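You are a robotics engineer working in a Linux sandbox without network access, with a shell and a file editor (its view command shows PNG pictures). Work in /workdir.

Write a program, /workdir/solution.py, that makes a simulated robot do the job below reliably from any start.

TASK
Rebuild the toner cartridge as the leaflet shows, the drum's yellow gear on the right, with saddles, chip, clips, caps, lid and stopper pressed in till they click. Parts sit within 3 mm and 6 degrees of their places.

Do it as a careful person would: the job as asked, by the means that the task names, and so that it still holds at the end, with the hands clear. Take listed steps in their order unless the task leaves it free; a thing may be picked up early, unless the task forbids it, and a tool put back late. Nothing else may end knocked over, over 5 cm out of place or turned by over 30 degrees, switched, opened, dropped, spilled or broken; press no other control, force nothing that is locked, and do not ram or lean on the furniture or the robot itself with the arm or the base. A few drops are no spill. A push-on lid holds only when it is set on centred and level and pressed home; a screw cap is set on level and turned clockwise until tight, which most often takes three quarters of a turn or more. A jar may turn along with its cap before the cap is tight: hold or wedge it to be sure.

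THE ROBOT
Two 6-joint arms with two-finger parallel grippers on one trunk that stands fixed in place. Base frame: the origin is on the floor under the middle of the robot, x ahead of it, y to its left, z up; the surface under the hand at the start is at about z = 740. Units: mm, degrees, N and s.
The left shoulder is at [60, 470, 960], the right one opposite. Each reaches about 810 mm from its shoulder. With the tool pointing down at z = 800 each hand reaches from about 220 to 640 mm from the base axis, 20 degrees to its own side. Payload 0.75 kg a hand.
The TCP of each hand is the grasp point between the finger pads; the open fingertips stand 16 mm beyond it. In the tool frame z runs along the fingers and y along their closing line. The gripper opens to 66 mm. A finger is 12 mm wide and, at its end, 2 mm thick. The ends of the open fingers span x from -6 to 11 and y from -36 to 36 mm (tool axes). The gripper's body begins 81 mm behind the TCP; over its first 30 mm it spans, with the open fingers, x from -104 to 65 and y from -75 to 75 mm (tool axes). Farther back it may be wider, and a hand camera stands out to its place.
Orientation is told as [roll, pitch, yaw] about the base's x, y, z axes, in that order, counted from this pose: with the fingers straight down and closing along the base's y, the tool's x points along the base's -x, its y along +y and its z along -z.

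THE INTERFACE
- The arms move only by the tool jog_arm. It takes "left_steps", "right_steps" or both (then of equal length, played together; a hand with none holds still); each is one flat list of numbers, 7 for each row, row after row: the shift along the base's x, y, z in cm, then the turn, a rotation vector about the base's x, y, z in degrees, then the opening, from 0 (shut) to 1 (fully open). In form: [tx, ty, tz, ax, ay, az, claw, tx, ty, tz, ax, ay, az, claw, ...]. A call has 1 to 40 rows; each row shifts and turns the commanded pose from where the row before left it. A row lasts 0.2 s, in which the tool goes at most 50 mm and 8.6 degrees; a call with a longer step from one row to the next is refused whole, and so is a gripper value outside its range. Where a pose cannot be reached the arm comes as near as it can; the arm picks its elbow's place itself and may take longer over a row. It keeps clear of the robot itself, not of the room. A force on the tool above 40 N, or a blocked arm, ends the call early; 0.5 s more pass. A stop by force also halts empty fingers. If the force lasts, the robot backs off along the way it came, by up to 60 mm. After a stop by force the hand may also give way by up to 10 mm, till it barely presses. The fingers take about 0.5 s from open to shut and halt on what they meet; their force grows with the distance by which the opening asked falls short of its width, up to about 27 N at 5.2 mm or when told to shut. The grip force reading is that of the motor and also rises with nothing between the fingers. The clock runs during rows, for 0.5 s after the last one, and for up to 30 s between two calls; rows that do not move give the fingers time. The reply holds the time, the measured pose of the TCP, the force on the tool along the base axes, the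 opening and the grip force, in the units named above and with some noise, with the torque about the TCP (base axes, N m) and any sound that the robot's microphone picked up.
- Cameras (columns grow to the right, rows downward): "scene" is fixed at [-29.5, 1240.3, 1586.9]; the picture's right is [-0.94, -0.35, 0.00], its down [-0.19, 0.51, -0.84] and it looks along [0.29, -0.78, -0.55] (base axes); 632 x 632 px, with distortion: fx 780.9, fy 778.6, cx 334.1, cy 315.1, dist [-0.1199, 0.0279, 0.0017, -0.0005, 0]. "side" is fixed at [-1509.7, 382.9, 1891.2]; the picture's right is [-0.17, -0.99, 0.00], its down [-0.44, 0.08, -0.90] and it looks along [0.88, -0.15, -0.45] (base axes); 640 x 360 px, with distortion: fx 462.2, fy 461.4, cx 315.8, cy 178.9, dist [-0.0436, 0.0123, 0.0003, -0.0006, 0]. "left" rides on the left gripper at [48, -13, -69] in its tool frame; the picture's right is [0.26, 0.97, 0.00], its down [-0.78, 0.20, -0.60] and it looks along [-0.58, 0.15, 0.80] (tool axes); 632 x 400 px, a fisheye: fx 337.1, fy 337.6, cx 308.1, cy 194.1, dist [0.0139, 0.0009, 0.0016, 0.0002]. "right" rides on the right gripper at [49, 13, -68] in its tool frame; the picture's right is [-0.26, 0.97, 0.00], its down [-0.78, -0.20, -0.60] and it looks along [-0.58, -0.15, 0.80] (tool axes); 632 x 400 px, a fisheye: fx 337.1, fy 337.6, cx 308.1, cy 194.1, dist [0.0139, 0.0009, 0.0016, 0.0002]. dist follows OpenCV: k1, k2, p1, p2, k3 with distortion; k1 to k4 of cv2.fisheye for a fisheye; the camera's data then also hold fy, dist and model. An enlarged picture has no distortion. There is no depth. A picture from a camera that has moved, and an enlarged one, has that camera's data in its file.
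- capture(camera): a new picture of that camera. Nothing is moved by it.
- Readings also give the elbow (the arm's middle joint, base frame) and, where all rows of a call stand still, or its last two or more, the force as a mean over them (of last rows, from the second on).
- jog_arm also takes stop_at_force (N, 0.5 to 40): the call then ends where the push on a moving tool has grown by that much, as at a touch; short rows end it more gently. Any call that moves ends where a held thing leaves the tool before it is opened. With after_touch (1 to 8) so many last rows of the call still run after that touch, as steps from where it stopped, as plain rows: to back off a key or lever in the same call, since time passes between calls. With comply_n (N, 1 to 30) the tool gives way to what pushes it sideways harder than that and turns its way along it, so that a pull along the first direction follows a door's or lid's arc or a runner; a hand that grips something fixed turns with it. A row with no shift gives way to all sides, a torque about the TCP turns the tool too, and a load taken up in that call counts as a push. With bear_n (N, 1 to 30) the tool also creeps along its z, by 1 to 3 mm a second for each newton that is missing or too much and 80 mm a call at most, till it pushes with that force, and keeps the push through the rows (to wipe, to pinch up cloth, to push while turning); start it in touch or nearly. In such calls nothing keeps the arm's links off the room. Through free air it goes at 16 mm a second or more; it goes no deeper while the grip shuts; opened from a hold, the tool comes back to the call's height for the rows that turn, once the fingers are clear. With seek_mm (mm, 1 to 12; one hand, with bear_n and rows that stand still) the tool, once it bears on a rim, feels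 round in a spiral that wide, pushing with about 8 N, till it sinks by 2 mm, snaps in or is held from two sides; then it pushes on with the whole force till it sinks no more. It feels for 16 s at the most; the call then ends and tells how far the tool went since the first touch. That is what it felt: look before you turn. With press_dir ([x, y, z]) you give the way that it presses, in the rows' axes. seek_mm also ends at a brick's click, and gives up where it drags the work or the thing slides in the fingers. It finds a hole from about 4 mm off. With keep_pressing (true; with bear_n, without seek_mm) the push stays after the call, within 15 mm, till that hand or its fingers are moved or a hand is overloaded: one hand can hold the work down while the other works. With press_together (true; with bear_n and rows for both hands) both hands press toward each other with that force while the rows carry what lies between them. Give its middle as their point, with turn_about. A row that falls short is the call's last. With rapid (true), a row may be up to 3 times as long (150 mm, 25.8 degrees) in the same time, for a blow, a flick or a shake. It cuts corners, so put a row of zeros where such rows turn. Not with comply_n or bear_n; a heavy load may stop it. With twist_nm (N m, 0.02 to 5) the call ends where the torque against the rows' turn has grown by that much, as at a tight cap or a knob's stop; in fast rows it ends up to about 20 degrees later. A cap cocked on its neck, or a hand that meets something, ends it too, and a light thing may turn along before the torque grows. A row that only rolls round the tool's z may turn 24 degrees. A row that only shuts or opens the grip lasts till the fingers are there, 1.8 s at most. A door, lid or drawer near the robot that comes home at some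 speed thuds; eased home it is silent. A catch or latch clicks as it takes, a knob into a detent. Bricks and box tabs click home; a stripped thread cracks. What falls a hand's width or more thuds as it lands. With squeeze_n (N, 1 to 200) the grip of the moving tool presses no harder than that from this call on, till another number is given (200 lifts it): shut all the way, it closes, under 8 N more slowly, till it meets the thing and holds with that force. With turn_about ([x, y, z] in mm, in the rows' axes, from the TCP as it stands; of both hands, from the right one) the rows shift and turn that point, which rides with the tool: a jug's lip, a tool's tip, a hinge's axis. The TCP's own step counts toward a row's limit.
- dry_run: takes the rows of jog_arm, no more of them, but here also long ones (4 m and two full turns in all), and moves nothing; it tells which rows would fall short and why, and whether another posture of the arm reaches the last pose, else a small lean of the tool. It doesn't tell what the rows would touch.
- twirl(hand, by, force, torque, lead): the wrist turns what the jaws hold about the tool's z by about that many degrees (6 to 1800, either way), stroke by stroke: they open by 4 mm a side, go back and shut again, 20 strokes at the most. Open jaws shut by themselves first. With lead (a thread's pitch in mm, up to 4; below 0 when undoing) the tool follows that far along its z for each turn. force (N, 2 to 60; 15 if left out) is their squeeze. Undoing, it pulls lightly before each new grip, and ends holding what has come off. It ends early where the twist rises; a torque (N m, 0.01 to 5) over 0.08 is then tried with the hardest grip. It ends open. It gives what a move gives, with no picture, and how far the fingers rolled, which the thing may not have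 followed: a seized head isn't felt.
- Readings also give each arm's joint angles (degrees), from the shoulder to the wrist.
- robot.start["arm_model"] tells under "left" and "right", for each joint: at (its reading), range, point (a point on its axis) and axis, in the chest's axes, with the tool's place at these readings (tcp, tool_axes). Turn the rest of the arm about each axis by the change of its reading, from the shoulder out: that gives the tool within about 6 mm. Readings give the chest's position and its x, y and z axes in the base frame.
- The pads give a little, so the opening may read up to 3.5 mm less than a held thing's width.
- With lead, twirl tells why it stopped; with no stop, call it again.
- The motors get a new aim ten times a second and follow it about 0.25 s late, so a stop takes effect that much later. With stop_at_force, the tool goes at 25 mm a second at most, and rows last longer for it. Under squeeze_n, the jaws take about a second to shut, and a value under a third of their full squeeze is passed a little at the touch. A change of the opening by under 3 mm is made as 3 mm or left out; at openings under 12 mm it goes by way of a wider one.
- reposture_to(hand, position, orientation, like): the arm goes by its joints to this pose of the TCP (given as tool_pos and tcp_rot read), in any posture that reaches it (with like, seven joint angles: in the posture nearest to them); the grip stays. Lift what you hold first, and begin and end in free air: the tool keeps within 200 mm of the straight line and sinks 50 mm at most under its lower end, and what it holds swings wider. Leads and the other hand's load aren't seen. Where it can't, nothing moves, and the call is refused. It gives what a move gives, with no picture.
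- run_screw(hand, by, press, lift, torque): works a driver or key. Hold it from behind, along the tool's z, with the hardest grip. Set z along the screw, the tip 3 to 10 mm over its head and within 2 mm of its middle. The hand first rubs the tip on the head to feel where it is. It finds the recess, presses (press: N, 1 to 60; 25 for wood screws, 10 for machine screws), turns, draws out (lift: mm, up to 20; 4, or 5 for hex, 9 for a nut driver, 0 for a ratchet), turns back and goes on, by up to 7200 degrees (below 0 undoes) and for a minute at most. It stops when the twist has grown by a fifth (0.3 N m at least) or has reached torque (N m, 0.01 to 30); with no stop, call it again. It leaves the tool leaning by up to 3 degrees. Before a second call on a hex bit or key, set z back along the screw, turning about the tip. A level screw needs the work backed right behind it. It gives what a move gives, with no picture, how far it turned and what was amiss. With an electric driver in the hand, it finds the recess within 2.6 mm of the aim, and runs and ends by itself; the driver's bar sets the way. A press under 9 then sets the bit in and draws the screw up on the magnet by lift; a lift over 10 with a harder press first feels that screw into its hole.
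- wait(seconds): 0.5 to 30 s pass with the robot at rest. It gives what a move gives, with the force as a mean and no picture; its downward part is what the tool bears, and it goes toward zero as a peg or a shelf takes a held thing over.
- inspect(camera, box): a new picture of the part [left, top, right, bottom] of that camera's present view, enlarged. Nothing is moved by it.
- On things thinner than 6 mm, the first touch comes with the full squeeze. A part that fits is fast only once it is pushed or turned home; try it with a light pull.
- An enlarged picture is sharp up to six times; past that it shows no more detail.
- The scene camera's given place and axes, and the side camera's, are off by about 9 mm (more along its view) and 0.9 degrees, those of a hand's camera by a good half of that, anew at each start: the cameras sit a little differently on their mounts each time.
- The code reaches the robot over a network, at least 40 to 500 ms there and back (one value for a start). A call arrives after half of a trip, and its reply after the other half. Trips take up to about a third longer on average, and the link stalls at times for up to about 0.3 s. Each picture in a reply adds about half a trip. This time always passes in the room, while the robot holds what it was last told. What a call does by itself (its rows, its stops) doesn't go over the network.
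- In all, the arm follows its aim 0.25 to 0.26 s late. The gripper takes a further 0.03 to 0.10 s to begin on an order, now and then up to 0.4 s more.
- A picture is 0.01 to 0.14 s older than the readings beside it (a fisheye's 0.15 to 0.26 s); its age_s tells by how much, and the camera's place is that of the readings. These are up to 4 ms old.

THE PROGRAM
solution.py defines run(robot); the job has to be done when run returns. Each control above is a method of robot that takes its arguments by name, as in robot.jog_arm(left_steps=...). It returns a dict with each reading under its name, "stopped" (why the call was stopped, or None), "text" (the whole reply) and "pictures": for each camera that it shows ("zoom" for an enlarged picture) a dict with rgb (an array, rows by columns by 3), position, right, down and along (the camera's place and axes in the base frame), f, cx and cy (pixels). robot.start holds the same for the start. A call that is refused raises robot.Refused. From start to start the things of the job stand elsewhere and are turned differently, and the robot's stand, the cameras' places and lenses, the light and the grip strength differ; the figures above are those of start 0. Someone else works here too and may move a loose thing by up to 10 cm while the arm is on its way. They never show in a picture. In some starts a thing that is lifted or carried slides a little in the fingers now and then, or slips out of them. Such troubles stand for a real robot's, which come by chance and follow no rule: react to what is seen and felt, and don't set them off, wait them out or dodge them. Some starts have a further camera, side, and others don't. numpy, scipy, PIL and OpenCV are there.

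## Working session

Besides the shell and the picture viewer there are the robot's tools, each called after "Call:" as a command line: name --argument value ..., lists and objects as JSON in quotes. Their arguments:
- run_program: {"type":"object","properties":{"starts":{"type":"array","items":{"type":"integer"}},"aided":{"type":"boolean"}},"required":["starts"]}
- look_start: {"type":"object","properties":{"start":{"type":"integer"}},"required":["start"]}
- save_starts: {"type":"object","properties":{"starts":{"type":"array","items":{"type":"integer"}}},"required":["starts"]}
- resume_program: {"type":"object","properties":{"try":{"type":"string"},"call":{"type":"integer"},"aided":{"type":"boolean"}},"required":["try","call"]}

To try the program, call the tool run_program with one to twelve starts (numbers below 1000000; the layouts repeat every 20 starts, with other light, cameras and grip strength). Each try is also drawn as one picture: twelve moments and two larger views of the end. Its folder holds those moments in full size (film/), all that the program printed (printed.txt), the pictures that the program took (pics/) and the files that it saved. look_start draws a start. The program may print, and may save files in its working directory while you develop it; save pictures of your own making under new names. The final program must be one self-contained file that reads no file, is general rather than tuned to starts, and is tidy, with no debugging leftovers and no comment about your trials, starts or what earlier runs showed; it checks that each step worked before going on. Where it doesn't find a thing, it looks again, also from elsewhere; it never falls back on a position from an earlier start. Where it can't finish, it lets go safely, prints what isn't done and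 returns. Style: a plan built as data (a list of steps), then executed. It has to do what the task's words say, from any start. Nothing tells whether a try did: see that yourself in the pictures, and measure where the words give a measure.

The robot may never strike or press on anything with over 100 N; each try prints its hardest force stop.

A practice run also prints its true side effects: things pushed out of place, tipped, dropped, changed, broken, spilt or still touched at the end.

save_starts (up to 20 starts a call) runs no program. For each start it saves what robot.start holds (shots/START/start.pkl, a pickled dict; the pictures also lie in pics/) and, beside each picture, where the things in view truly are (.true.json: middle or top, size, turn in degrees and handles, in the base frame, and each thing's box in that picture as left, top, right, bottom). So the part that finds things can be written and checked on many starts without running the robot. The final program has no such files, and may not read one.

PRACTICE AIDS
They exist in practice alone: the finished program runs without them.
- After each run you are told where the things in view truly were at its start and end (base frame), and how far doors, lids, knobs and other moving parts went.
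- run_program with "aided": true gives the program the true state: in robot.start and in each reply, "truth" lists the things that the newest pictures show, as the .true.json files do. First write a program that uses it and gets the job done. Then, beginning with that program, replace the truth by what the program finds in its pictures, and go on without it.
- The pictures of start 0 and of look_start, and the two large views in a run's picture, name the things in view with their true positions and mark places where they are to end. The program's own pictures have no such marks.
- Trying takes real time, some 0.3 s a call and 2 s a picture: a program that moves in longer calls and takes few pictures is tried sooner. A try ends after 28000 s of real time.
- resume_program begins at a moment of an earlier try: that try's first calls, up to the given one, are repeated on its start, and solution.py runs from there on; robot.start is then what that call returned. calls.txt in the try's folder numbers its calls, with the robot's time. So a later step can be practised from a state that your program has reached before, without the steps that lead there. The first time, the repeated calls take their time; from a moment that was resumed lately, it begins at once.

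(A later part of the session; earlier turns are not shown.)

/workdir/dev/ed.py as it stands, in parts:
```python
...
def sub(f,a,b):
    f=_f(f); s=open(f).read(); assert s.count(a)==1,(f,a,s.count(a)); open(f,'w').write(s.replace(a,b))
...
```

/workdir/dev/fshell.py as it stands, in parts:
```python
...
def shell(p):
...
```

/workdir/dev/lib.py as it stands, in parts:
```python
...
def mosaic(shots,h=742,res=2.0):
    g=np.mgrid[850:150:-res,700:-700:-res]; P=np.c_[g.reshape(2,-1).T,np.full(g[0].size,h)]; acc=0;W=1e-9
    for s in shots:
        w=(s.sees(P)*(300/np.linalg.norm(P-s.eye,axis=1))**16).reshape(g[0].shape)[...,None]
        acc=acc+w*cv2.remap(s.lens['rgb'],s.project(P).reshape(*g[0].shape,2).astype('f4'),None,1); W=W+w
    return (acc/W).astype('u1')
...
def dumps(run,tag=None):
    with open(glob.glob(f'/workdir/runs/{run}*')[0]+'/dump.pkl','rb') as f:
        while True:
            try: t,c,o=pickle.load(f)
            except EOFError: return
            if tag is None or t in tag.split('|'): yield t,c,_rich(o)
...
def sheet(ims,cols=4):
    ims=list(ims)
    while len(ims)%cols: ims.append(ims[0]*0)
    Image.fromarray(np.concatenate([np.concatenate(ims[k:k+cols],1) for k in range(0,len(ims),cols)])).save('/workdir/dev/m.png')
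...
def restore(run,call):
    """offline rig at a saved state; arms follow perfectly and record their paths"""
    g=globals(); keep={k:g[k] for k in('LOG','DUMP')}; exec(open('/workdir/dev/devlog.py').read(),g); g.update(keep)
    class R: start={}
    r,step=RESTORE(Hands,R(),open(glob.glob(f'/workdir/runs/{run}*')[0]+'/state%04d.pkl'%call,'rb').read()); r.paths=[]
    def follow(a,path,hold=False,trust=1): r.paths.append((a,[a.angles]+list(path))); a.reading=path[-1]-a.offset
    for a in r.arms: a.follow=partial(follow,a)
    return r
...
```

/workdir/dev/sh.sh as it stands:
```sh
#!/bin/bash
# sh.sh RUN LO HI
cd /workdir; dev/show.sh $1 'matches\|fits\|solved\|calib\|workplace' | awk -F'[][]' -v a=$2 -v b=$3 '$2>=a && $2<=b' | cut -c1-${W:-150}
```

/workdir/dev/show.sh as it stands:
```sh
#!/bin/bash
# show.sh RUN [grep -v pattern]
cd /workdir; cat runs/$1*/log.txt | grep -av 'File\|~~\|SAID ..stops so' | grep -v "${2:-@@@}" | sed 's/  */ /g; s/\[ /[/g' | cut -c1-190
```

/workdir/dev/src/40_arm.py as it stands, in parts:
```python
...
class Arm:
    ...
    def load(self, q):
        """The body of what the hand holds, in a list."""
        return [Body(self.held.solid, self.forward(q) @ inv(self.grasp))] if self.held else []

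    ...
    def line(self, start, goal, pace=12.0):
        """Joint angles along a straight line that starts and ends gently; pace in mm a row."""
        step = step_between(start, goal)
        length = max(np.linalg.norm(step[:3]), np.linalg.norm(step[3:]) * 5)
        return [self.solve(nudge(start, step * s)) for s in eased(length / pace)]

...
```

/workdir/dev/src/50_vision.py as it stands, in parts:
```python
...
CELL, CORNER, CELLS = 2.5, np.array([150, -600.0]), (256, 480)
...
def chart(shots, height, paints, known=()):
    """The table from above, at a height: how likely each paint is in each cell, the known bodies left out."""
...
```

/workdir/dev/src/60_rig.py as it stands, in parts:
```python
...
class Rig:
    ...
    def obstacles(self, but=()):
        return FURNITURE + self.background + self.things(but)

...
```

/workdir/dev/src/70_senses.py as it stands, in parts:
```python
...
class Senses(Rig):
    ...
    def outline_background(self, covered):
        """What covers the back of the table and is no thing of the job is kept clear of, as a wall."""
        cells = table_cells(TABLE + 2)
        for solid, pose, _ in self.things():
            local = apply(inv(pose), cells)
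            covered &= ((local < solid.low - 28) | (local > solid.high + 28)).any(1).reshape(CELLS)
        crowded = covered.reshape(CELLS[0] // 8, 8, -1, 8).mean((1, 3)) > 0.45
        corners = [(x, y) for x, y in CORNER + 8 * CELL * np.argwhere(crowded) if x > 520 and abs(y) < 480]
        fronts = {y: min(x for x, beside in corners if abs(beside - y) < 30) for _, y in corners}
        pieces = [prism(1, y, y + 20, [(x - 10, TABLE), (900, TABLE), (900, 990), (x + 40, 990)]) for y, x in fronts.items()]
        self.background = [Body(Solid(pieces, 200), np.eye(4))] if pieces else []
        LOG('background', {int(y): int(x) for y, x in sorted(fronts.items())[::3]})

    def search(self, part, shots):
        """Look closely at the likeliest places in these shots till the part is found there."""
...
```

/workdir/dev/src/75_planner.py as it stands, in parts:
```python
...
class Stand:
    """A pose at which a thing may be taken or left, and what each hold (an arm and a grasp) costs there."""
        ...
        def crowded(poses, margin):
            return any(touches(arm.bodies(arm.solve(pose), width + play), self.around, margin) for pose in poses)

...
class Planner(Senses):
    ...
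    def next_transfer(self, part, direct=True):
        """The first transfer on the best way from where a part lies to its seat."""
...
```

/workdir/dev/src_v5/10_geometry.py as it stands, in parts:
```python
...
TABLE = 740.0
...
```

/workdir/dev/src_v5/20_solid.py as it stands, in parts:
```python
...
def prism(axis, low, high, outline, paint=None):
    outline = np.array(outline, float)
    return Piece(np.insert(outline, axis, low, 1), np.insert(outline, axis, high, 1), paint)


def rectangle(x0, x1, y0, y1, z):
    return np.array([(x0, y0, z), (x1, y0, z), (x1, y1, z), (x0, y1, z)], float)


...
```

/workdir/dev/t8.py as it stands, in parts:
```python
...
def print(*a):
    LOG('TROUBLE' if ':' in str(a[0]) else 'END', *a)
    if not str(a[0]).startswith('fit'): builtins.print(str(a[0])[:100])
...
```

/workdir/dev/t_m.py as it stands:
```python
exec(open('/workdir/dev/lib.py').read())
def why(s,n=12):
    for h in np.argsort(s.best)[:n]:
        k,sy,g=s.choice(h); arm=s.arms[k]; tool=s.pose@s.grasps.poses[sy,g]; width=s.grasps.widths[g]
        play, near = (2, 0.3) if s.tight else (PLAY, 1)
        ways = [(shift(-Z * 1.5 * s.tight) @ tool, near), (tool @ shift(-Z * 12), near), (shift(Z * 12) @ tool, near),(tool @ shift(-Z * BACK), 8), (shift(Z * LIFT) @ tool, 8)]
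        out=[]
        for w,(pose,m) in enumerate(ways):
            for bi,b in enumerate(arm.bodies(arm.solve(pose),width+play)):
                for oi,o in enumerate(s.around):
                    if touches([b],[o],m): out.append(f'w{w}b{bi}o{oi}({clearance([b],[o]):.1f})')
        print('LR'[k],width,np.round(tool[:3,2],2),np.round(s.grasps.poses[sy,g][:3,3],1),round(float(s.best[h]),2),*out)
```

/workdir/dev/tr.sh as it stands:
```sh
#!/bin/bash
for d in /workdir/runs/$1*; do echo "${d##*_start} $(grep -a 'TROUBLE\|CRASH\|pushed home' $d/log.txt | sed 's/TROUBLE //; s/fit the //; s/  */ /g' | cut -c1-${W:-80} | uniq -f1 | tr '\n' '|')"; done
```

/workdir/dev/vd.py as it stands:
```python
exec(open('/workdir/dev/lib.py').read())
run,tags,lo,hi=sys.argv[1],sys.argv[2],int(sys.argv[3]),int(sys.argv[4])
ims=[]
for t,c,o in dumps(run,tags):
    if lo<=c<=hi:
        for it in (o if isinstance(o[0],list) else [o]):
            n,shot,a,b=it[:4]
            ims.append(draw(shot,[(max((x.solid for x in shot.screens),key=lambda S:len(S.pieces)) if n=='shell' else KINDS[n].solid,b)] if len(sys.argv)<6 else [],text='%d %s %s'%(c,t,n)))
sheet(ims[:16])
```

View /workdir/runs/044_start83/film.png

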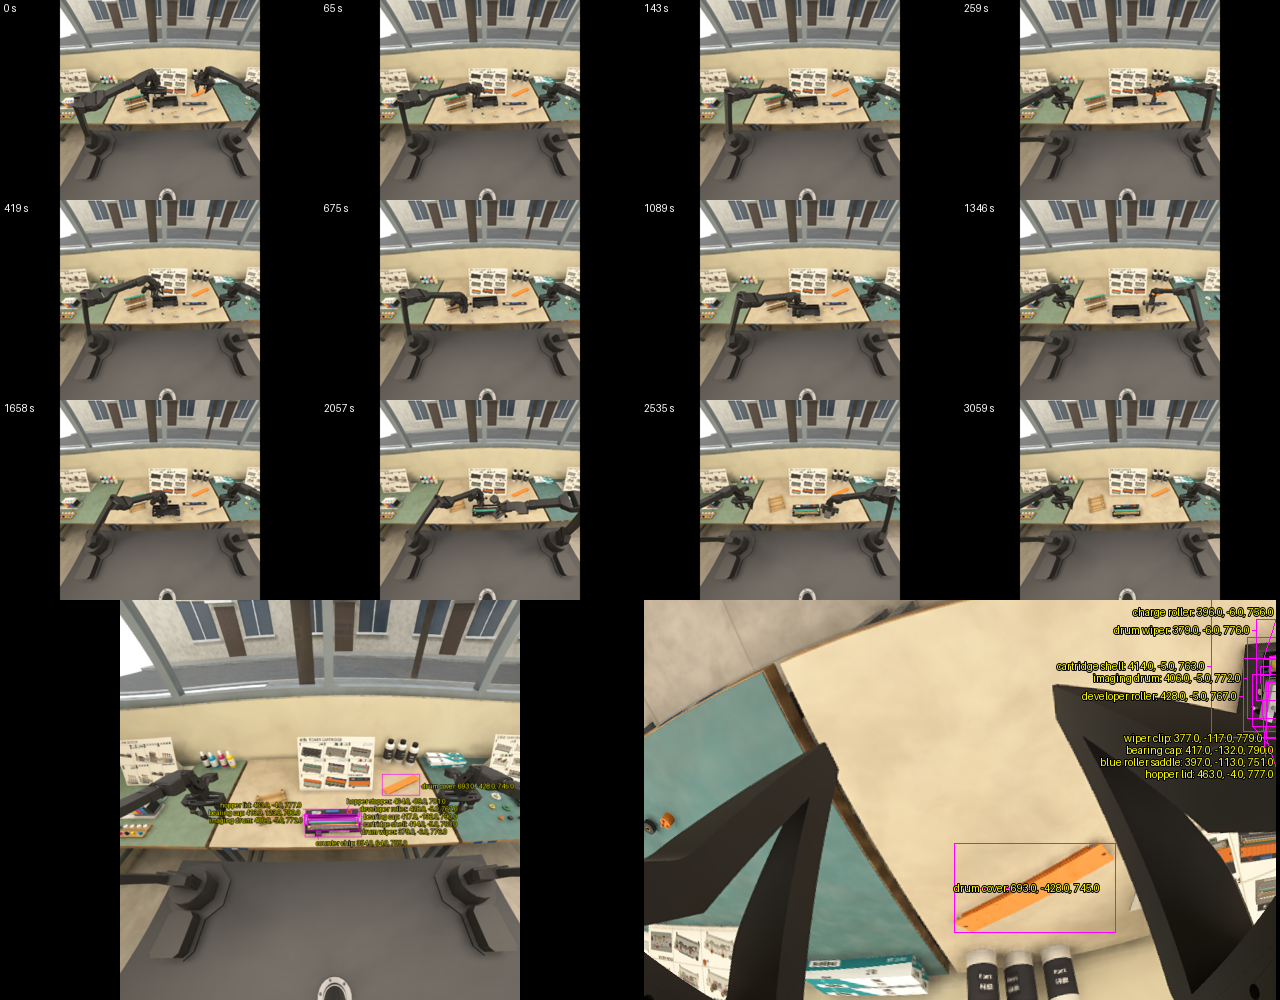

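```bash
cd /workdir; export OMP_NUM_THREADS=1 OPENBLAS_NUM_THREADS=1; cat > dev/t_o.py <<'E'
exec(open('/workdir/dev/t_m.py').read())
r=restore('044_start83',944); part=r.parts[-1]; r.place=r.shell.pose
shots=next(dumps("044_start83","survey"))[2]
res=1.2
m=mosaic(shots,res=res).copy()
def px(p): return (int((700-p[1])/res),int((850-p[0])/res))
for p in r.background[0].solid.pieces:
    c=np.r_[p.a,p.b]; c=c[c[:,2]<750]; lo,hi=c.min(0),c.max(0)
    cv2.rectangle(m,px(lo),px(hi),(255,0,0),1)
    print(lo,hi)
Image.fromarray(m).save('/workdir/dev/m.png')
E
python3 dev/t_o.py | head -5; cat shots/3/pics/000_scene.true.json | head -c 600; ls shots/3/pics
```

```text
[ 640. -240.  740.] [ 900. -220.  740.]
[ 640. -220.  740.] [ 900. -200.  740.]
[ 640. -200.  740.] [ 900. -180.  740.]
[ 640. -180.  740.] [ 900. -160.  740.]
[ 640. -160.  740.] [ 900. -140.  740.]
{"time_s": 0.0, "things": [{"name": "cartridge shell", "centre": [531.0, 5.0, 763.0], "size": [264.0, 135.0, 47.0], "yaw": -87.0, "tilt": 0, "foot_top_z": [740.0, 787.0], "box": [276, 276, 392, 377]}, {"name": "charge roller", "centre": [461.0, 291.0, 762.0], "size": [228.0, 12.0, 12.0], "yaw": -70.0, "tilt": 11, "foot_top_z": [755.0, 769.0], "box": [226, 376, 286, 457]}, {"name": "toner auger", "centre": [510.0, 309.0, 763.0], "size": [254.0, 14.0, 14.0], "yaw": -70.0, "tilt": 9, "foot_top_z": [755.0, 771.0], "box": [203, 362, 270, 451]}, {"name": "developer roller", "centre": [559.0, 327.0, 000_left.json
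000_left.png
000_left.true.json
000_right.json
000_right.png
000_right.true.json
000_scene.json
000_scene.png
000_scene.true.json
```

View /workdir/dev/m.png

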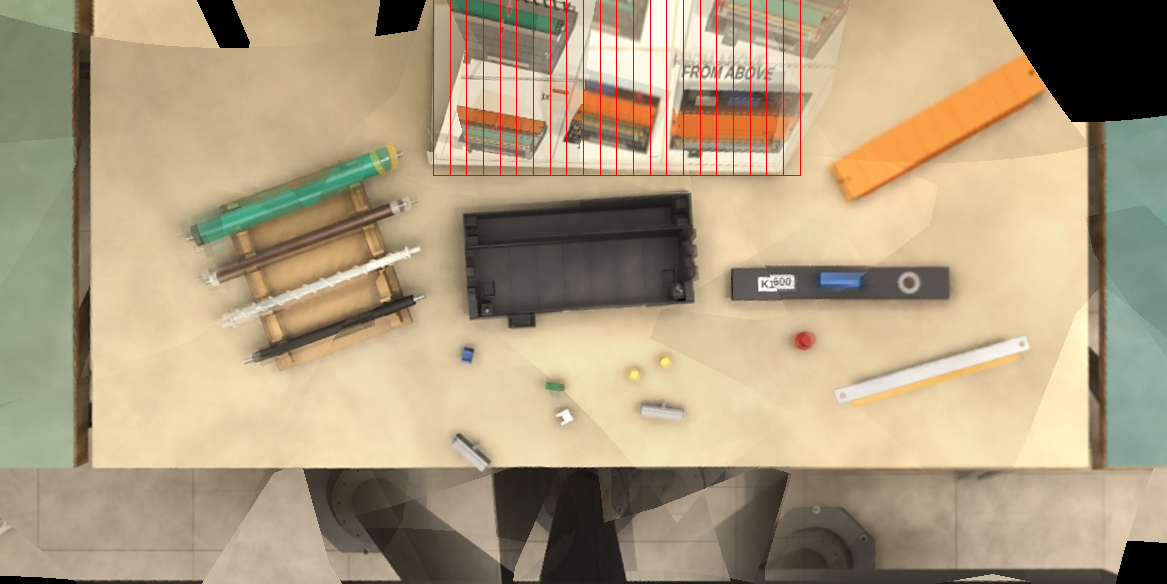

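```bash
cd /workdir; python3 - <<'E'
import json,math
for s in range(20):
    T=json.load(open(f'/workdir/shots/{s}/pics/000_scene.true.json'))['things']
    o=[]
    for t in T:
        c=t['centre']; d=math.hypot(c[0]-60,abs(c[1])-470)
        if t['name'] in('drum cover','hopper lid','drum wiper','cartridge shell','imaging drum','charge roller'): o.append('%s(%d,%d,%d) %d'%(t['name'].split()[-1][:3] if 'roller' not in t['name'] else 'chg',c[0],c[1],t['yaw'],d))
    print(s,' '.join(o))
E
cat dev/plansim.py
```

```text
0 she(531,76,-92) 614 chg(326,401,-108) 274 dru(577,350,63) 530 wip(333,-227,117) 365 cov(602,-261,91) 580 lid(494,-241,-86) 490
1 she(498,-10,-89) 635 chg(386,292,-82) 371 dru(541,313,-82) 505 wip(330,-389,-79) 281 cov(593,-388,-127) 539 lid(410,-310,-90) 384
2 she(539,-137,-107) 583 chg(437,168,-83) 483 dru(635,256,-58) 613 wip(327,-387,87) 279 cov(659,-421,28) 601 lid(446,-470,-83) 386
3 she(531,5,-87) 661 chg(461,291,-70) 439 dru(608,344,-70) 562 wip(404,-422,106) 347 cov(693,-427,119) 634 lid(510,-310,-90) 477
4 she(548,-11,-90) 669 chg(445,256,-69) 440 dru(591,311,-69) 554 wip(421,-317,-96) 392 cov(704,-394,-138) 648 lid(497,-297,84) 469
5 she(464,-24,-84) 601 chg(371,257,-86) 376 dru(527,267,-86) 509 wip(334,-360,-90) 295 cov(542,-319,-111) 505 lid(390,-378,-93) 342
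6 she(520,-105,-86) 587 chg(358,265,-119) 361 dru(494,189,-119) 517 wip(340,-514,-58) 283 cov(589,-422,85) 531 lid(487,-394,-89) 433
7 she(494,40,-90) 610 chg(378,335,-76) 345 dru(646,413,-76) 588 wip(629,-275,-101) 601 cov(513,-287,-95) 488 lid(417,-246,83) 421
8 she(553,-36,-101) 656 chg(444,242,-76) 446 dru(595,281,-76) 567 wip(357,-391,-116) 307 cov(650,-392,-32) 595 lid(460,-360,-90) 414
9 she(554,-23,-85) 666 chg(423,253,-80) 422 dru(577,281,-80) 550 wip(363,-390,101) 313 cov(563,-356,-74) 515 lid(450,-309,-90) 421
10 she(511,46,73) 619 chg(441,409,-109) 385 dru(589,359,-109) 540 wip(272,136,-88) 395 cov(663,-308,167) 624 lid(465,-265,-91) 453
11 she(543,38,-91) 648 chg(338,354,-80) 301 dru(608,417,-71) 550 wip(310,-354,84) 275 cov(612,-276,-70) 585 lid(486,-262,-88) 474
12 she(520,-69,-80) 610 chg(329,313,-109) 311 dru(547,282,-99) 522 wip(380,-413,-79) 325 cov(581,-451,-116) 521 lid(458,-372,-90) 409
13 she(501,-24,-91) 627 chg(453,276,-85) 438 dru(609,290,-85) 577 wip(380,-372,78) 334 cov(618,-240,-88) 603 lid(463,-343,-90) 422
14 she(559,19,-70) 672 chg(493,311,-74) 461 dru(643,353,-74) 594 wip(425,-326,-88) 392 cov(629,-349,-97) 581 lid(508,-358,76) 461
15 she(532,32,-78) 643 chg(398,347,-88) 359 dru(554,351,-88) 508 wip(401,-197,88) 436 cov(614,-369,91) 563 lid(460,-260,-90) 451
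16 she(452,20,-91) 596 chg(311,276,-71) 317 dru(459,326,-71) 424 wip(341,-397,29) 290 cov(503,-320,-90) 467 lid(574,-284,87) 546
17 she(498,72,-90) 591 chg(426,400,-97) 372 dru(581,382,-97) 528 wip(371,-252,-91) 379 cov(636,-259,-98) 613 lid(454,-240,79) 456
18 she(578,-10,97) 692 chg(413,284,-69) 399 dru(585,409,92) 528 wip(421,-351,-106) 380 cov(626,-325,-97) 584 lid(505,-317,-89) 470
19 she(530,81,-89) 610 chg(375,441,-111) 316 dru(521,386,-111) 468 wip(362,-248,-66) 374 cov(601,-204,-96) 602 lid(477,-247,84) 472
exec(open('/workdir/dev/lib.py').read())
class Fake: pass
def world(st):
    rb=Fake(); rb.start=pickle.load(open(f'/workdir/shots/{st%20}/start.pkl','rb'))
    r=Hands(rb,leaflet()); r.edge={16:196,0:246,7:248,10:244,11:244,14:298,18:292,2:250,1:200,3:294}.get(st) or min(295,min(t['centre'][0] for t in truth(st))-15); 
    for a in r.arms: a.reading=a.solve(r.parking(a))
    rng=np.random.default_rng(st)
    for t in truth(st):
        n=NAME.get(t['name'],t['name']); k=KINDS[n]; c=np.array(t['centre'])
        rest=k.rests[0] if k.long or t['tilt']==0 and n in('clip','stopper') or t['tilt']==90 else k.rests[1]
        if k.rolls and c[2]>760: rest=shift(0,0,16)@rest
        P=shift(c[0],c[1],0)@turn(Z*t['yaw'])@rest
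        if n=='shell': r.shell.pose=P
        else: next(p for p in r.parts if p.name==n and p.pose is None).pose=P
        if n=='auger': r.rack.pose=shift(c[0]+26*np.cos(np.radians(t['yaw']+90)),c[1]+26*np.sin(np.radians(t['yaw']+90)),TABLE)@turn(Z*t['yaw'])
    x=max(r.shell.middle[0]+105,660); y=r.shell.middle[1]; r.background=[Body(Solid([prism(1,y-200,y+200,[(x-10,TABLE),(900,TABLE),(900,990),(x+40,990)])],200),np.eye(4))]
    return r
if __name__=='__main__':
  for st in map(int,sys.argv[1:]):
    r=world(st); t0=time.time(); W=r.place=r.workplace(); print('==',st,r.edge,r.shell.pose[:3,3],W[:3,3])
    try:
        for p in r.parts:
            if touches([p.body],r.track(W),8): p.pose=r.next_transfer(p,False).end
        print('drag',cheapest_chain(Stand(r.arms,r.shell.kind,r.shell.pose,r.obstacles([r.shell])),[],Stand(r.arms,r.shell.kind,W,r.obstacles([r.shell])),True)[0]); r.shell.pose=W
        for p in r.parts:
            for _ in range(4):
                t=r.next_transfer(p); p.pose=t.end
                if t.final: r.mark(p,True); break
    except Trouble as e: print('TROUBLE',e)
    print('time',time.time()-t0)
```

```bash
cd /workdir; export OMP_NUM_THREADS=1 OPENBLAS_NUM_THREADS=1; cp -r dev/src dev/src_v6; cat dev/ed.py; python3 - <<'E'
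exec(open('/workdir/dev/ed.py').read())
sub('70','''        crowded = covered.reshape(CELLS[0] // 8, 8, -1, 8).mean((1, 3)) > 0.45
        corners = [(x, y) for x, y in CORNER + 8 * CELL * np.argwhere(crowded) if x > 520 and abs(y) < 480]
        fronts = {y: min(x for x, beside in corners if abs(beside - y) < 30) for _, y in corners}
        pieces = [prism(1, y, y + 20, [(x - 10, TABLE), (900, TABLE), (900, 990), (x + 40, 990)]) for y, x in fronts.items()]
''','''        crowded = covered.reshape(CELLS[0] // 8, 8, -1, 4).mean((1, 3)) > 0.45
        corners = [(x, y) for x, y in CORNER + CELL * np.argwhere(crowded) * (8, 4) if x > 520 and abs(y) < 480]
        fronts = {y: max(min(x for x, beside in corners if 0 <= k * (beside - y) < 65) for k in (-1, 1)) for _, y in corners}
        pieces = [prism(1, y - 3, y + 13, [(x - 10, TABLE), (900, TABLE), (900, 990), (x + 40, 990)]) for y, x in fronts.items()]
''')
E
cat > dev/t_o.py <<'E'
exec(open('/workdir/dev/t_m.py').read())
ims=[]
for run in sys.argv[1:]:
    d=glob.glob('/workdir/runs/%s*'%run)[0]
    c=int(re.search(r'\[(\d+)\] STATE 2\n',open(d+'/log.txt').read()).group(1))
    r=restore(run,c); shots=next(dumps(run,"survey"))[2]
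    for p in r.parts:
        if not p.kind.long: p.pose=None
    r.outline_background(sum(chart(shots, TABLE, ['table', 'shade']).values()) < 0.4)
    res=2.0
    m=mosaic(shots,res=res).copy()
    def px(p): return (int((700-p[1])/res),int((850-p[0])/res))
    for p in r.background[0].solid.pieces:
        c=np.r_[p.a,p.b]; c=c[c[:,2]<750]; lo,hi=c.min(0),c.max(0)
        cv2.line(m,px(lo),px((lo[0],hi[1])),(255,0,0),2)
    ims.append(m[:170])
sheet(ims,2)
E
python3 dev/t_o.py 044_start{66,67,68,69,70,71,72,78,83,85} 043_start{56,57,59,60,61,62,63,64} | cut -c1-60 | head -0
```

```text
import glob
def _f(f): return glob.glob('/workdir/dev/src/'+f+'*')[0]
def sub(f,a,b):
    f=_f(f); s=open(f).read(); assert s.count(a)==1,(f,a,s.count(a)); open(f,'w').write(s.replace(a,b))
def redef(f,name,text):
    """replace the def/class called name (with its body) by text"""
    import re
    f=_f(f); L=open(f).read().split('\n'); idx=[i for i,l in enumerate(L) if re.match(r'\s*(def|class) '+name+r'\b',l)]; assert len(idx)==1,(name,idx)
    i=idx[0]; ind=len(L[i])-len(L[i].lstrip()); j=i+1
    while j<len(L) and (not L[j].strip() or len(L[j])-len(L[j].lstrip())>ind): j+=1
    while not L[j-1].strip(): j-=1
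    new=text.strip('\n').split('\n') if text.strip() else []
    open(f,'w').write('\n'.join(L[:i]+new+L[j+(0 if new else 1):]))
```

```bash
cd /workdir; export OMP_NUM_THREADS=1 OPENBLAS_NUM_THREADS=1; python3 dev/t_o.py 044_start{66,67,68,69,70,71,72,78,83,85} 043_start{56,57,59,60,61,62} > /dev/null
```

```text
(no output)
```

View /workdir/dev/m.png

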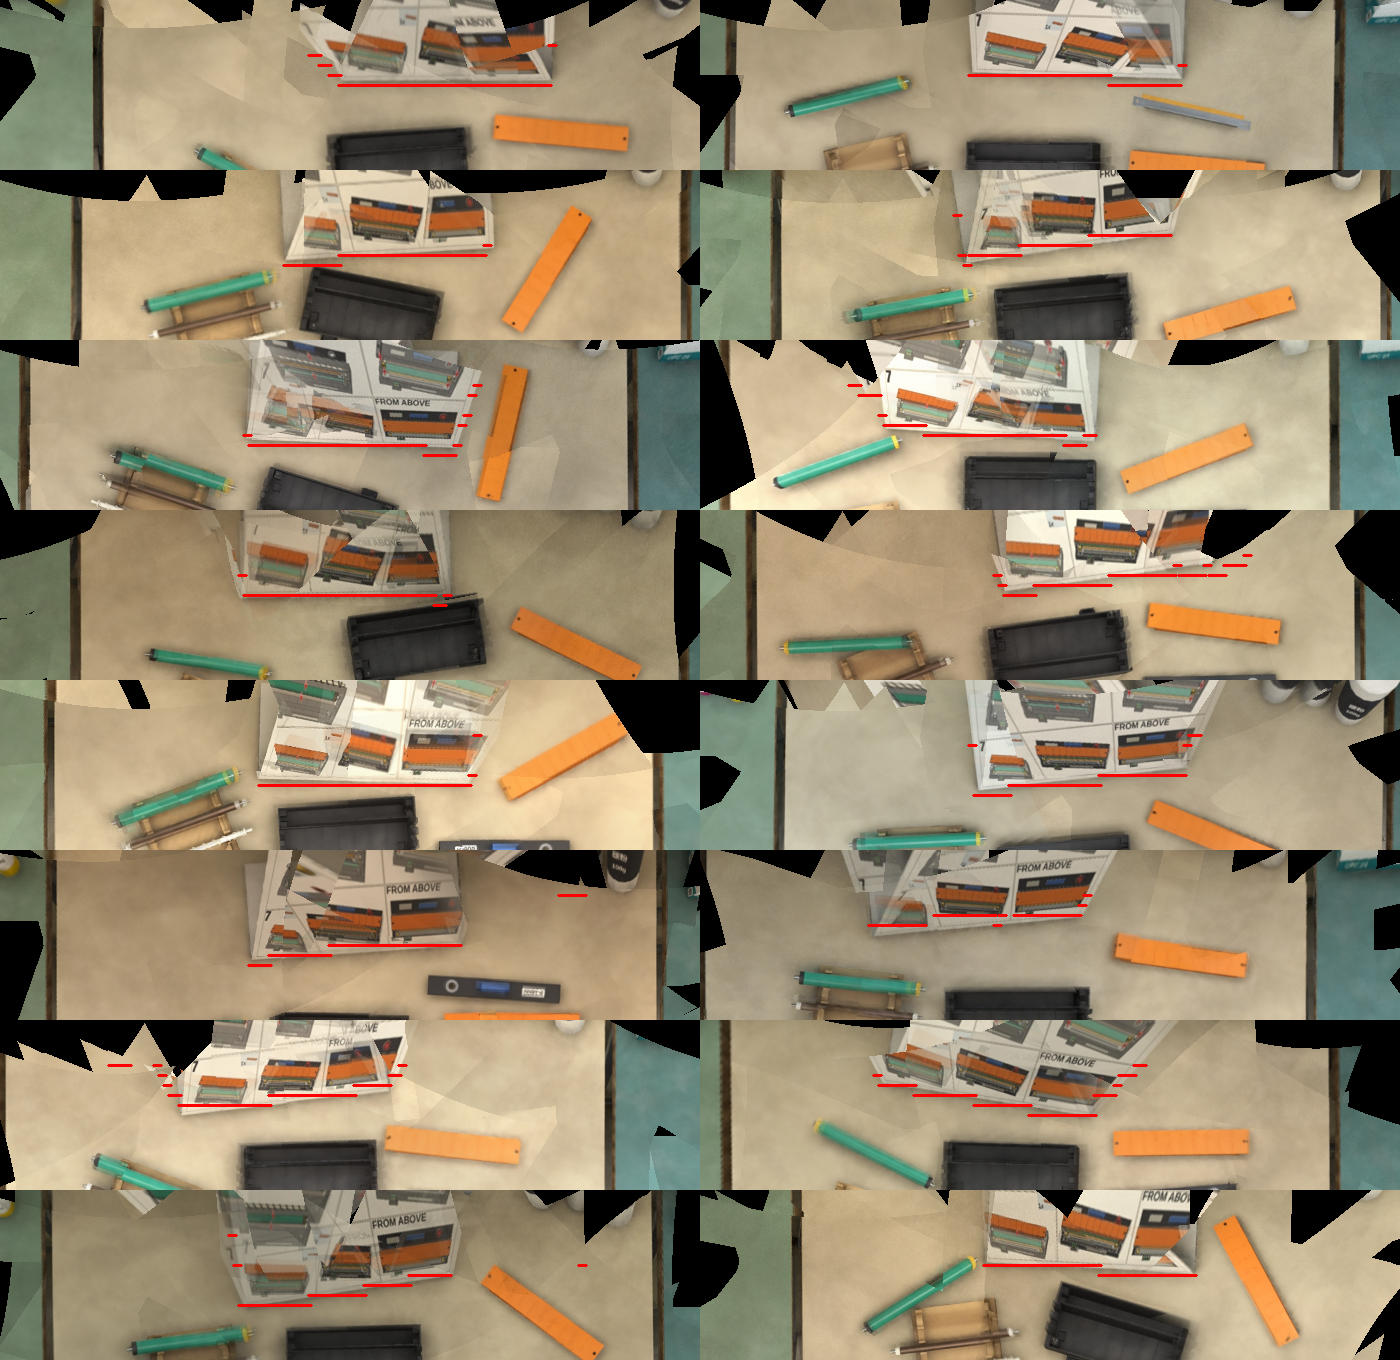

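```bash
cd /workdir; export OMP_NUM_THREADS=1 OPENBLAS_NUM_THREADS=1; python3 - <<'E'
exec(open('/workdir/dev/ed.py').read())
sub('70',"np.argwhere(crowded) * (8, 4)","np.argwhere(crowded[:-1] & crowded[1:]) * (8, 4)")
sub('70',"[(x - 10, TABLE), (900, TABLE), (900, 990), (x + 40, 990)]","[(x - 14, TABLE), (900, TABLE), (900, 990), (x + 40, 990)]")
E
cat > dev/t_p.py <<'E'
exec(open('/workdir/dev/t_m.py').read())
for run in sys.argv[1:]:
    d=glob.glob('/workdir/runs/%s*'%run)[0]; log=open(d+'/log.txt').read()
    c=int(re.search(r'\[(\d+)\] STATE 2\n',log).group(1))
    r=restore(run,c); shots=next(dumps(run,"survey"))[2]
    for p in r.parts:
        if not p.kind.long: p.pose=None
    r.outline_background(sum(chart(shots, TABLE, ['table', 'shade']).values()) < 0.4); bg=r.background
    c=int(re.search(r'\[(\d+)\] STATE 16\n',log).group(1))
    r=restore(run,c); r.background=bg; r.place=r.shell.pose; part=r.parts[-1]
    try: r.next_transfer(part)
    except Trouble as e: print(e)
    why(Stand(r.arms,part.kind,part.pose,r.obstacles([part])),4)
E
python3 dev/t_p.py 044_start83 043_start63 043_start64 044_start70; W=170 dev/sh.sh 044_start78 500 580
```

```text
background {-260: 750, -230: 650, -200: 650, -170: 650, -140: 650, -110: 650, -80: 650, -50: 650, -20: 650, 10: 650, 40: 650, 70: 650, 100: 650, 130: 650, 160: 650}
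no grasp takes the cover from where it lies to its place
R 48 [ 0.24 -0.44 -0.87] [-72.3   0.   16.5] 2.76 w3b2o3(1.8)
R 48 [ 0.24 -0.44 -0.87] [-72.3  -0.   16.5] 2.76 w3b2o3(1.8)
R 48 [ 0.24 -0.44 -0.87] [-67.2   0.   19.5] 2.91 w3b2o3(1.8)
R 48 [ 0.24 -0.44 -0.87] [-67.2   0.   19.5] 2.91 w3b2o3(1.8)
background {-440: 750, -240: 650, -210: 650, -180: 650, -150: 650, -120: 650, -90: 650, -60: 650, -30: 650, 0: 650, 30: 650, 60: 650, 90: 650, 120: 650, 150: 650, 210: 730, 240: 730}
plan cover 7.2 R(691,-424,up2)30°w48=5.7 R(413,0,up2)30°w48=1.5
R 48 [ 0.24 -0.44 -0.87] [-72.3   0.   16.5] 2.73 w3b2o3(5.9)
R 48 [ 0.24 -0.44 -0.87] [-72.3  -0.   16.5] 2.73 w3b2o3(5.9)
R 48 [ 0.24 -0.44 -0.87] [-67.2   0.   19.5] 2.87 w3b2o3(5.9)
R 48 [ 0.24 -0.44 -0.87] [-67.2   0.   19.5] 2.87 w3b2o3(5.9)
background {-180: 710, -150: 710, -120: 710, -90: 710, -60: 710, -30: 710, 0: 710, 30: 710, 60: 710, 90: 710, 120: 710, 150: 710, 180: 710, 210: 710, 240: 730}
plan cover 1.01 R(698,-396,up2)23°w48=0.5 R(413,-2,up2)23°w48=0.6
R 48 [ 0.29  0.26 -0.92] [-39.2   0.   17.5] 0.45
R 48 [ 0.29  0.26 -0.92] [-39.2  -0.   17.5] 0.45
R 48 [ 0.38  0.33 -0.86] [-8.3  0.  16.5] 0.5
R 48 [ 0.38  0.33 -0.86] [-8.3 -0.  16.5] 0.5
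background {-250: 750, -220: 650, -190: 630, -160: 630, -130: 650, -100: 650, -70: 650, -40: 650, -10: 650, 20: 650, 50: 650, 80: 650, 110: 650, 140: 650, 170: 650}
plan cover 1.5 R(661,-305,up2)30°w48=0.7 R(377,-6,up2)30°w48=0.8
R 48 [ 0.37 -0.09 -0.92] [ 7.2  0.  17.5] 0.23 w0b2o3(3.9) w1b2o3(4.9) w2b2o3(4.5) w3b2o3(9.8) w4b2o3(6.1)
R 48 [ 0.37 -0.09 -0.92] [ 7.2 -0.  17.5] 0.23 w0b2o3(3.9) w1b2o3(4.9) w2b2o3(4.5) w3b2o3(9.8) w4b2o3(6.1)
R 48 [ 0.37 -0.09 -0.92] [ 1.6 -0.  19.8] 0.28 w0b2o3(3.9) w1b2o3(4.9) w2b2o3(4.5) w3b2o3(9.8) w4b2o3(6.1)
R 48 [ 0.37 -0.09 -0.92] [ 1.6 -0.  19.8] 0.28 w0b2o3(3.9) w1b2o3(4.9) w2b2o3(4.5) w3b2o3(9.8) w4b2o3(6.1)
[503] last look developer roller 1.26 [0.82 -1.49 0.05 -0.02 -0.01 0.17]
[503] take developer roller left 26 [0.83 -1.48 0.05 -0.02 -0.01 0.17]
[506] approach 3 0.88
[508] close in -0.84 [0.22 0.38 -0.81]
[509] gripped 12.9 14 [0.02 0.48 -0.99 -0.06 -0.1 0.49]
[511] in hand developer roller 1.0 [0.11 0.19 -0.38 -0.03 0.86 0.27] 12.9 True
[515] shell [0.67 -0.27 0.47 0.01 0.03 0.03]
[515] in hand developer roller 0.9 [-0.19 0.2 0.49 0.01 -1.93 0. ] 12.9 True
[515] joint 0.76 0.9 [0.68 -0.28 0.54 0.01 0.03 0.04]
[518] observer True
[521] shell [-0.3 -0.03 0.24 0.05 0.03 0.07] [-0.21 -0.22 0.63 0.02 0.01 -0.03]
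[521] in hand developer roller 0.64 [-5.47 -0.34 -0.95 0.02 2.92 -0.18] 12.9 True
[521] joint 0.67 0.64 [-0.3 -0.04 0.22 0.06 0.05 0.08]
[527] approach 6 0.8
[528] down (0, 0) [-2.5 0.65 0.82 -2.49 1.38 3.21]
[533] shell [-0.21 -0.23 0.02 -0.03 -0.06 -0.08] [-0.54 -0.08 0.57 0.13 0.12 0.03]
[533] in hand developer roller 0.52 [0.16 -0.39 -1.95 -0.18 0.84 2.05] 12.9 True
[533] joint 0.61 0.51 [-0.19 -0.23 0.04 -0.04 -0.08 -0.08]
[533] rests [-2.22 -4.18 -1.45 -1.94 5.21 6.27]
[540] shell [0.3 -0.14 0.09 0.03 -0.01 -0.02] [-0.36 0.15 0.55 0.07 0.11 -0.03]
[540] joint 0.64 0.42 [0.32 -0.12 0.19 0.07 -0.01 0.02]
[540] seated 0.42 [0.47 1.98 2.91 0.42 0.33 -2.17]
[547] find shell 0.62 [-0.26 -0.13 1.64 0.61 0.05 -0.04]
[550] observer True
[556] shell [-0.3 -0.45 1.08 0.12 0.09 -0.01] [-0.65 0.27 -0.52 0.21 0.06 -0.17]
[556] joint 0.71 0.37 [-0.38 -0.49 1.66 0.21 0.23 0.02]
[556] seated 0.37 [0.84 -0.84 19.32 -0.31 1.44 -5.16]
[556] TROUBLE fit the developer roller: the developer roller has not sunk into its seat
[558] STEP 6 fit the developer roller
[560] find shell 0.65 [0.01 -0.41 1.3 0.41 0.22 -0.06]
[562] recognise developer roller 0.64 0.64 [373.41 -0.01 775.76] [-0.09 0. 1. ] 91
[562] plan developer roller 1.03 R(373,0,up2)10°w14=0.4 R(380,-2,up2)12°w14=0.7
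[566] last look developer roller 0.92 [-0.39 0.09 0.54 0.01 0. 1.1 ]
[566] take developer roller right 26 [0.33 0.14 0.54 0.01 0. 1.1 ]
[569] approach 3 0.75
[571] close in 0.8 [0.48 0.48 0.74]
[572] gripped 12.3 14 [0.81 0.87 0.49 0.38 0.14 0.19]
[574] in hand developer roller 0.7 [-7.15 -1.11 -3.02 -0.07 -0.17 0.16] 11.8 True
[575] SAID ['stopped in row 7 (right hand): the held thing left the tool; the commanded pose is now the measured one']
[575] TROUBLE fit the developer roller: the right arm was stopped: stopped in row 7 (right hand): the held thing left the tool; the commanded pose is now the measured one
[580] STEP 6 fit the developer roller
```

```bash
cd /workdir; python3 - <<'E'
import glob,re,numpy as np,collections
D=collections.defaultdict(list)
for d in sorted(glob.glob('runs/04[234]*')):
    L=open(d+'/log.txt',errors='ignore').read().split('\n')
    for i,l in enumerate(L):
        m=re.match(r'\[(\d+)\]\s+in hand (.*?) ([\d.]+) \[(.*?)\]',l)
        if m:
            nsh=0
            for p in L[max(0,i-12):i]:
                if p.startswith('[%s]'%m.group(1)) and ' shell [' in p and 'find' not in p: nsh=p.count('[')-1
            v=np.array(m.group(4).split(),float)
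            D[m.group(2),nsh].append((float(m.group(3)),d[-11:],m.group(1),v))
for k in sorted(D):
    f=np.array([x[0] for x in D[k]]); V=np.array([x[3] for x in D[k]])
    print(k,len(f),np.percentile(f,[0,10,50]).round(2),'rms',np.sqrt((V**2).mean(0)).round(1),[(x[1][:3]+x[1][-2:],x[2],x[0]) for x in sorted(D[k],key=lambda x:x[0])[:3] if x[0]<0.7])
E
python3 dev/vd.py 044_start78 hand 515 533
```

```text
('auger', 0) 27 [0.63 0.7  0.78] rms [3.1 0.2 1.  0.1 0.9 0.2] [('04471', '602', 0.63), ('04363', '616', 0.65), ('04485', '516', 0.69)]
('auger', 1) 26 [0.67 0.72 0.8 ] rms [2.7 0.2 1.5 0.2 1.3 0.3] [('04471', '607', 0.67), ('04469', '576', 0.68)]
('auger', 2) 56 [0.37 0.55 0.64] rms [2.9 0.3 1.5 0.4 1.2 0.3] [('04483', '607', 0.37), ('04467', '565', 0.38), ('04467', '573', 0.44)]
('blue saddle', 0) 96 [0.7  0.84 0.92] rms [0.5 0.2 0.3 0.4 0.9 0.4] []
('blue saddle', 1) 30 [0.77 0.85 0.94] rms [0.4 0.1 0.5 0.3 0.5 0.2] []
('blue saddle', 2) 22 [0.82 0.84 0.9 ] rms [0.3 0.1 0.5 0.4 1.3 0.2] []
('cap', 0) 188 [0.65 0.76 0.87] rms [0.7 0.1 0.8 0.2 2.4 0.2] [('04250', '790', 0.65), ('04250', '741', 0.66), ('04471', '788', 0.66)]
('cap', 1) 53 [0.65 0.74 0.85] rms [0.4 0.1 0.6 0.2 1.6 0.1] [('04359', '781', 0.65), ('04472', '755', 0.66), ('04250', '734', 0.68)]
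('cap', 2) 55 [0.63 0.73 0.81] rms [0.5 0.1 1.  0.3 2.7 0.2] [('04357', '778', 0.63), ('04472', '761', 0.68)]
('charge roller', 0) 30 [0.91 1.   1.  ] rms [0.1 0.2 0.2 0.  0.3 0.2] []
('charge roller', 1) 26 [0.95 0.98 1.  ] rms [0.1 0.  0.2 0.  0.3 0.1] []
('charge roller', 2) 56 [0.5  0.8  0.91] rms [0.9 0.1 0.6 0.1 0.5 0.2] [('04357', '418', 0.5), ('04247', '463', 0.51), ('04255', '428', 0.69)]
('chip', 0) 117 [0.67 0.85 0.93] rms [0.6 0.2 0.7 0.4 1.5 0.3] [('04255', '161', 0.67), ('04255', '164', 0.67)]
('chip', 1) 34 [0.78 0.84 0.97] rms [0.4 0.1 0.8 0.2 0.9 0.1] []
('chip', 2) 34 [0.74 0.8  0.89] rms [0.8 0.3 1.4 0.3 1.3 0.6] []
('clip', 0) 144 [0.4  0.72 0.84] rms [0.7 0.3 1.1 0.2 2.8 0.1] [('04468', '943', 0.4), ('04470', '1072', 0.58), ('04478', '258', 0.61)]
('clip', 1) 125 [0.45 0.74 0.88] rms [0.9 0.2 1.3 0.2 4.4 0.1] [('04485', '847', 0.45), ('04470', '952', 0.55), ('04252', '971', 0.66)]
('clip', 2) 27 [0.28 0.69 0.84] rms [1.2 0.3 1.4 0.3 2.8 0.1] [('04468', '937', 0.28), ('04468', '933', 0.67), ('04357', '869', 0.68)]
('cover', 0) 25 [0.9  0.94 0.97] rms [0.7 0.1 0.3 0.2 0.2 0.2] []
('cover', 1) 22 [0.9  0.92 0.95] rms [0.4 0.1 1.  0.  0.1 0.1] []
('cover', 2) 58 [0.63 0.76 0.86] rms [0.7 0.2 0.5 0.3 0.5 0.1] [('04357', '968', 0.63), ('04356', '818', 0.65), ('04472', '961', 0.69)]
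('developer roller', 0) 27 [0.7  0.87 1.  ] rms [1.6 0.3 0.8 0.  0.7 0.2] []
('developer roller', 1) 26 [0.79 0.86 1.  ] rms [1.4 0.2 1.2 0.1 1.2 0.4] []
('developer roller', 2) 52 [0.51 0.61 0.79] rms [2.3 0.3 0.7 0.3 1.  0.4] [('04468', '537', 0.51), ('04478', '533', 0.52), ('04361', '600', 0.56)]
('drum', 0) 25 [0.71 0.75 0.85] rms [1.7 0.3 1.1 0.1 0.6 0.3] []
('drum', 1) 25 [0.73 0.77 0.84] rms [2.  0.2 1.7 0.1 1.1 0.3] []
('drum', 2) 52 [0.55 0.69 0.77] rms [1.8 0.3 1.  0.4 0.7 0.2] [('04250', '515', 0.55), ('04357', '492', 0.64), ('04468', '577', 0.66)]
('lid', 0) 33 [0.65 0.69 0.77] rms [1.5 0.1 0.7 1.7 0.6 0.4] [('04250', '178', 0.65), ('04250', '600', 0.66), ('04360', '587', 0.66)]
('lid', 1) 25 [0.71 0.74 0.85] rms [1.6 0.1 0.9 1.3 0.9 0.4] []
('lid', 2) 25 [0.47 0.66 0.73] rms [3.  0.3 1.6 2.6 0.7 0.7] [('04466', '684', 0.47), ('04364', '982', 0.6), ('04252', '769', 0.65)]
('stopper', 0) 39 [0.79 0.83 0.88] rms [0.4 0.1 0.3 0.3 0.3 0.1] []
('stopper', 1) 28 [0.72 0.82 0.88] rms [0.1 0.1 0.5 0.2 0.2 0.2] []
('stopper', 2) 24 [0.59 0.71 0.78] rms [0.3 0.2 0.9 0.3 0.4 0.1] [('04467', '701', 0.59), ('04471', '744', 0.69)]
('white saddle', 0) 98 [0.52 0.75 0.87] rms [0.7 0.2 0.6 0.5 2.5 0.4] [('04357', '308', 0.52), ('04246', '175', 0.59), ('04357', '310', 0.62)]
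('white saddle', 1) 33 [0.7  0.83 0.91] rms [0.3 0.1 0.5 0.3 1.9 0.2] []
('white saddle', 2) 27 [0.75 0.78 0.87] rms [0.6 0.1 0.6 0.3 2.5 0.3] []
('wiper', 0) 29 [0.69 0.79 0.87] rms [1.5 0.3 0.6 0.8 0.6 0.2] [('04467', '636', 0.69)]
('wiper', 1) 26 [0.72 0.77 0.88] rms [2.1 0.2 0.8 0.6 1.3 0.4] []
('wiper', 2) 64 [0.41 0.62 0.72] rms [2.1 0.4 1.5 0.9 0.8 0.4] [('04254', '593', 0.41), ('04466', '721', 0.51), ('04359', '713', 0.55)]
```

View /workdir/dev/m.png

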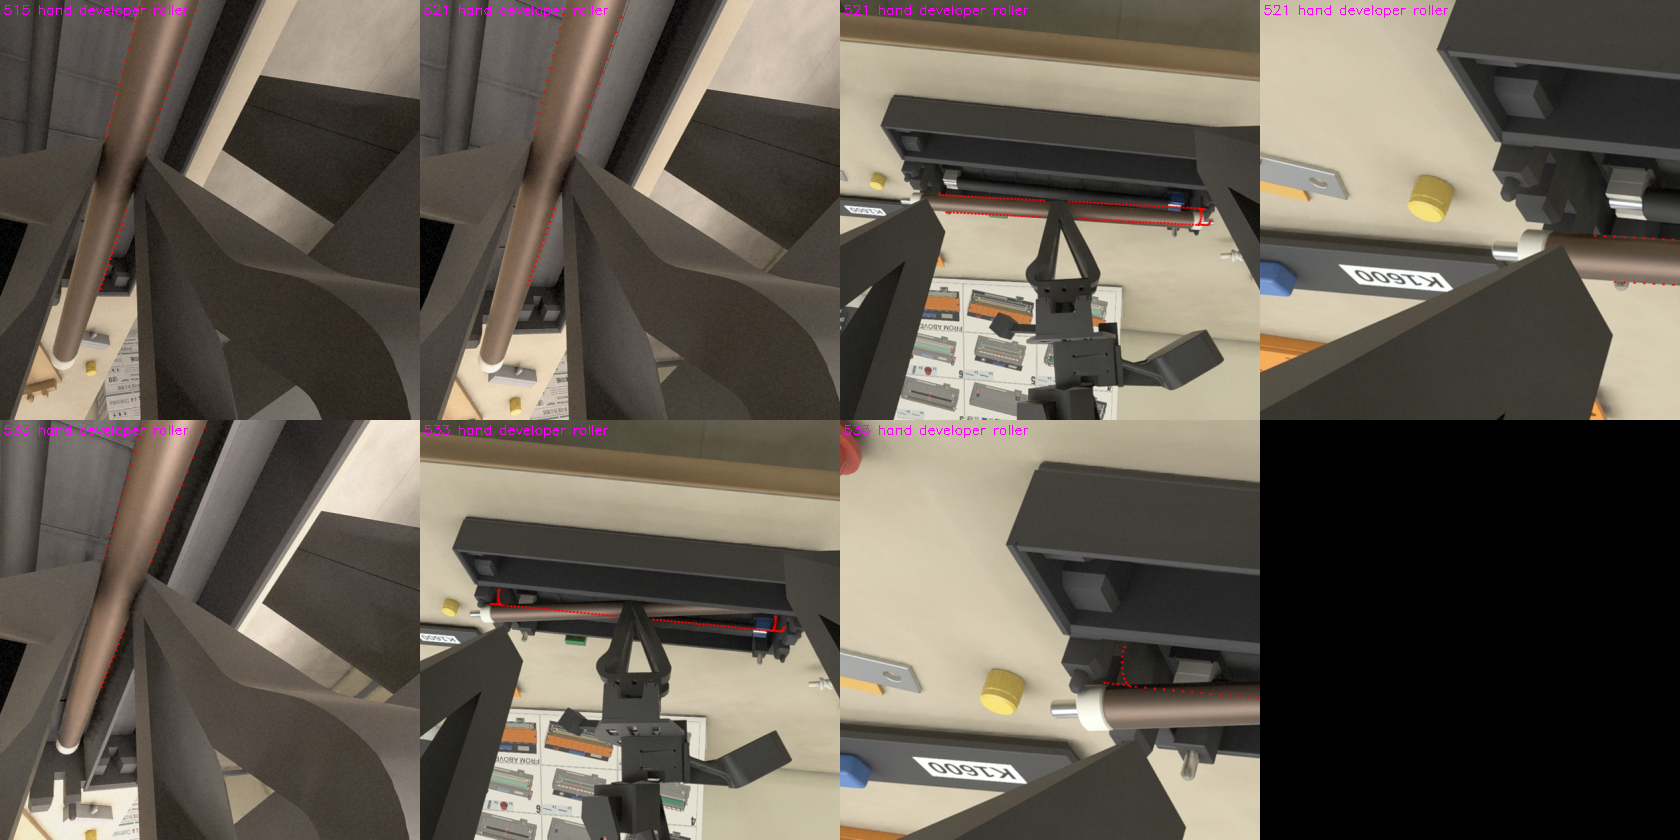

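```bash
cd /workdir; grep -a -l "left the tool" runs/0{39,4}*/log.txt; grep -a "SAID.*left the tool" runs/0{39,4}*/log.txt | cut -c1-100; grep -a -h "SAID" runs/04[234]*/log.txt | sed 's/^\[[0-9]*\] *//; s/[0-9.]\+/N/g' | cut -c1-120 | sort | uniq -c | sort -rn | head -20; for r in 042 043; do W=70 dev/tr.sh $r | cut -c1-420; done
```

```text
runs/040_start48/log.txt
runs/042_start46/log.txt
runs/044_start78/log.txt
runs/040_start48/log.txt:[930]     SAID ['stopped in row 9 (right hand): the held thing left the too
runs/042_start46/log.txt:[661]     SAID ['stopped in row 9 (right hand): the held thing left the too
runs/044_start78/log.txt:[575]     SAID ['stopped in row 7 (right hand): the held thing left the too
    234 SAID ['heard: snap']
      5 SAID ['heard: pop']
      2 SAID ['stopped in row N (right hand): the held thing left the tool; the commanded pose is now the measured one']
      1 SAID ['stopped in row N (left hand): the force on the tool passed its limit at N N (the readings are from after the stop
46 [327] white saddle: the white saddle sits askew in the fingers|[661] wiper: the right arm was stopped: stopped in row 9 (right hand):|[757] cap: the cap is not where it was|[848] pushed home cap True [-0.25 -0.74 0.09]|
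47 [188] chip: the cap is not where it was|
48 [253] chip: the fingers missed the chip|[879] cover: there is no free way for the right arm|[897] let go: there is no free way for the right arm|[903] Not done: cover, draw the hands back.|
50 [734] cap: the cap sits askew in the fingers|[884] cover: there is no free way for the right arm|[902] let go: there is no free way for the right arm|[908] Not done: cover, draw the hands back.|
52 [423] chip: the chip does not go into its place|[476] white saddle: the white saddle is not where it was|
53 
54 
55 
56 [154] chip: the blue saddle is not where it was|
57 [740] cap: the left arm was stopped: stopped in row 3 (left hand): the|[869] clip: the clip sits askew in the fingers|
58 [290] white saddle: no grasp takes the white saddle from where it lies|[323] Not done: white saddle, fit the blue saddle, fit the charge roll|
59 [380] white saddle: the white saddle sits askew in the fingers|
60 
61 [245] chip: the shell is not where it was|[289] chip: the shell is nowhere to be seen|
62 [542] auger: the auger sits askew in the fingers|
63 [292] chip: the shell is not where it was|[931] cover: no grasp takes the cover from where it lies to its place|[965] Not done: cover, draw the hands back.|
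64 [381] chip: the clip is nowhere to be seen|[1017] wiper: the shell is not where it was|[1254] cover: the shell is not where it was|
65 
```

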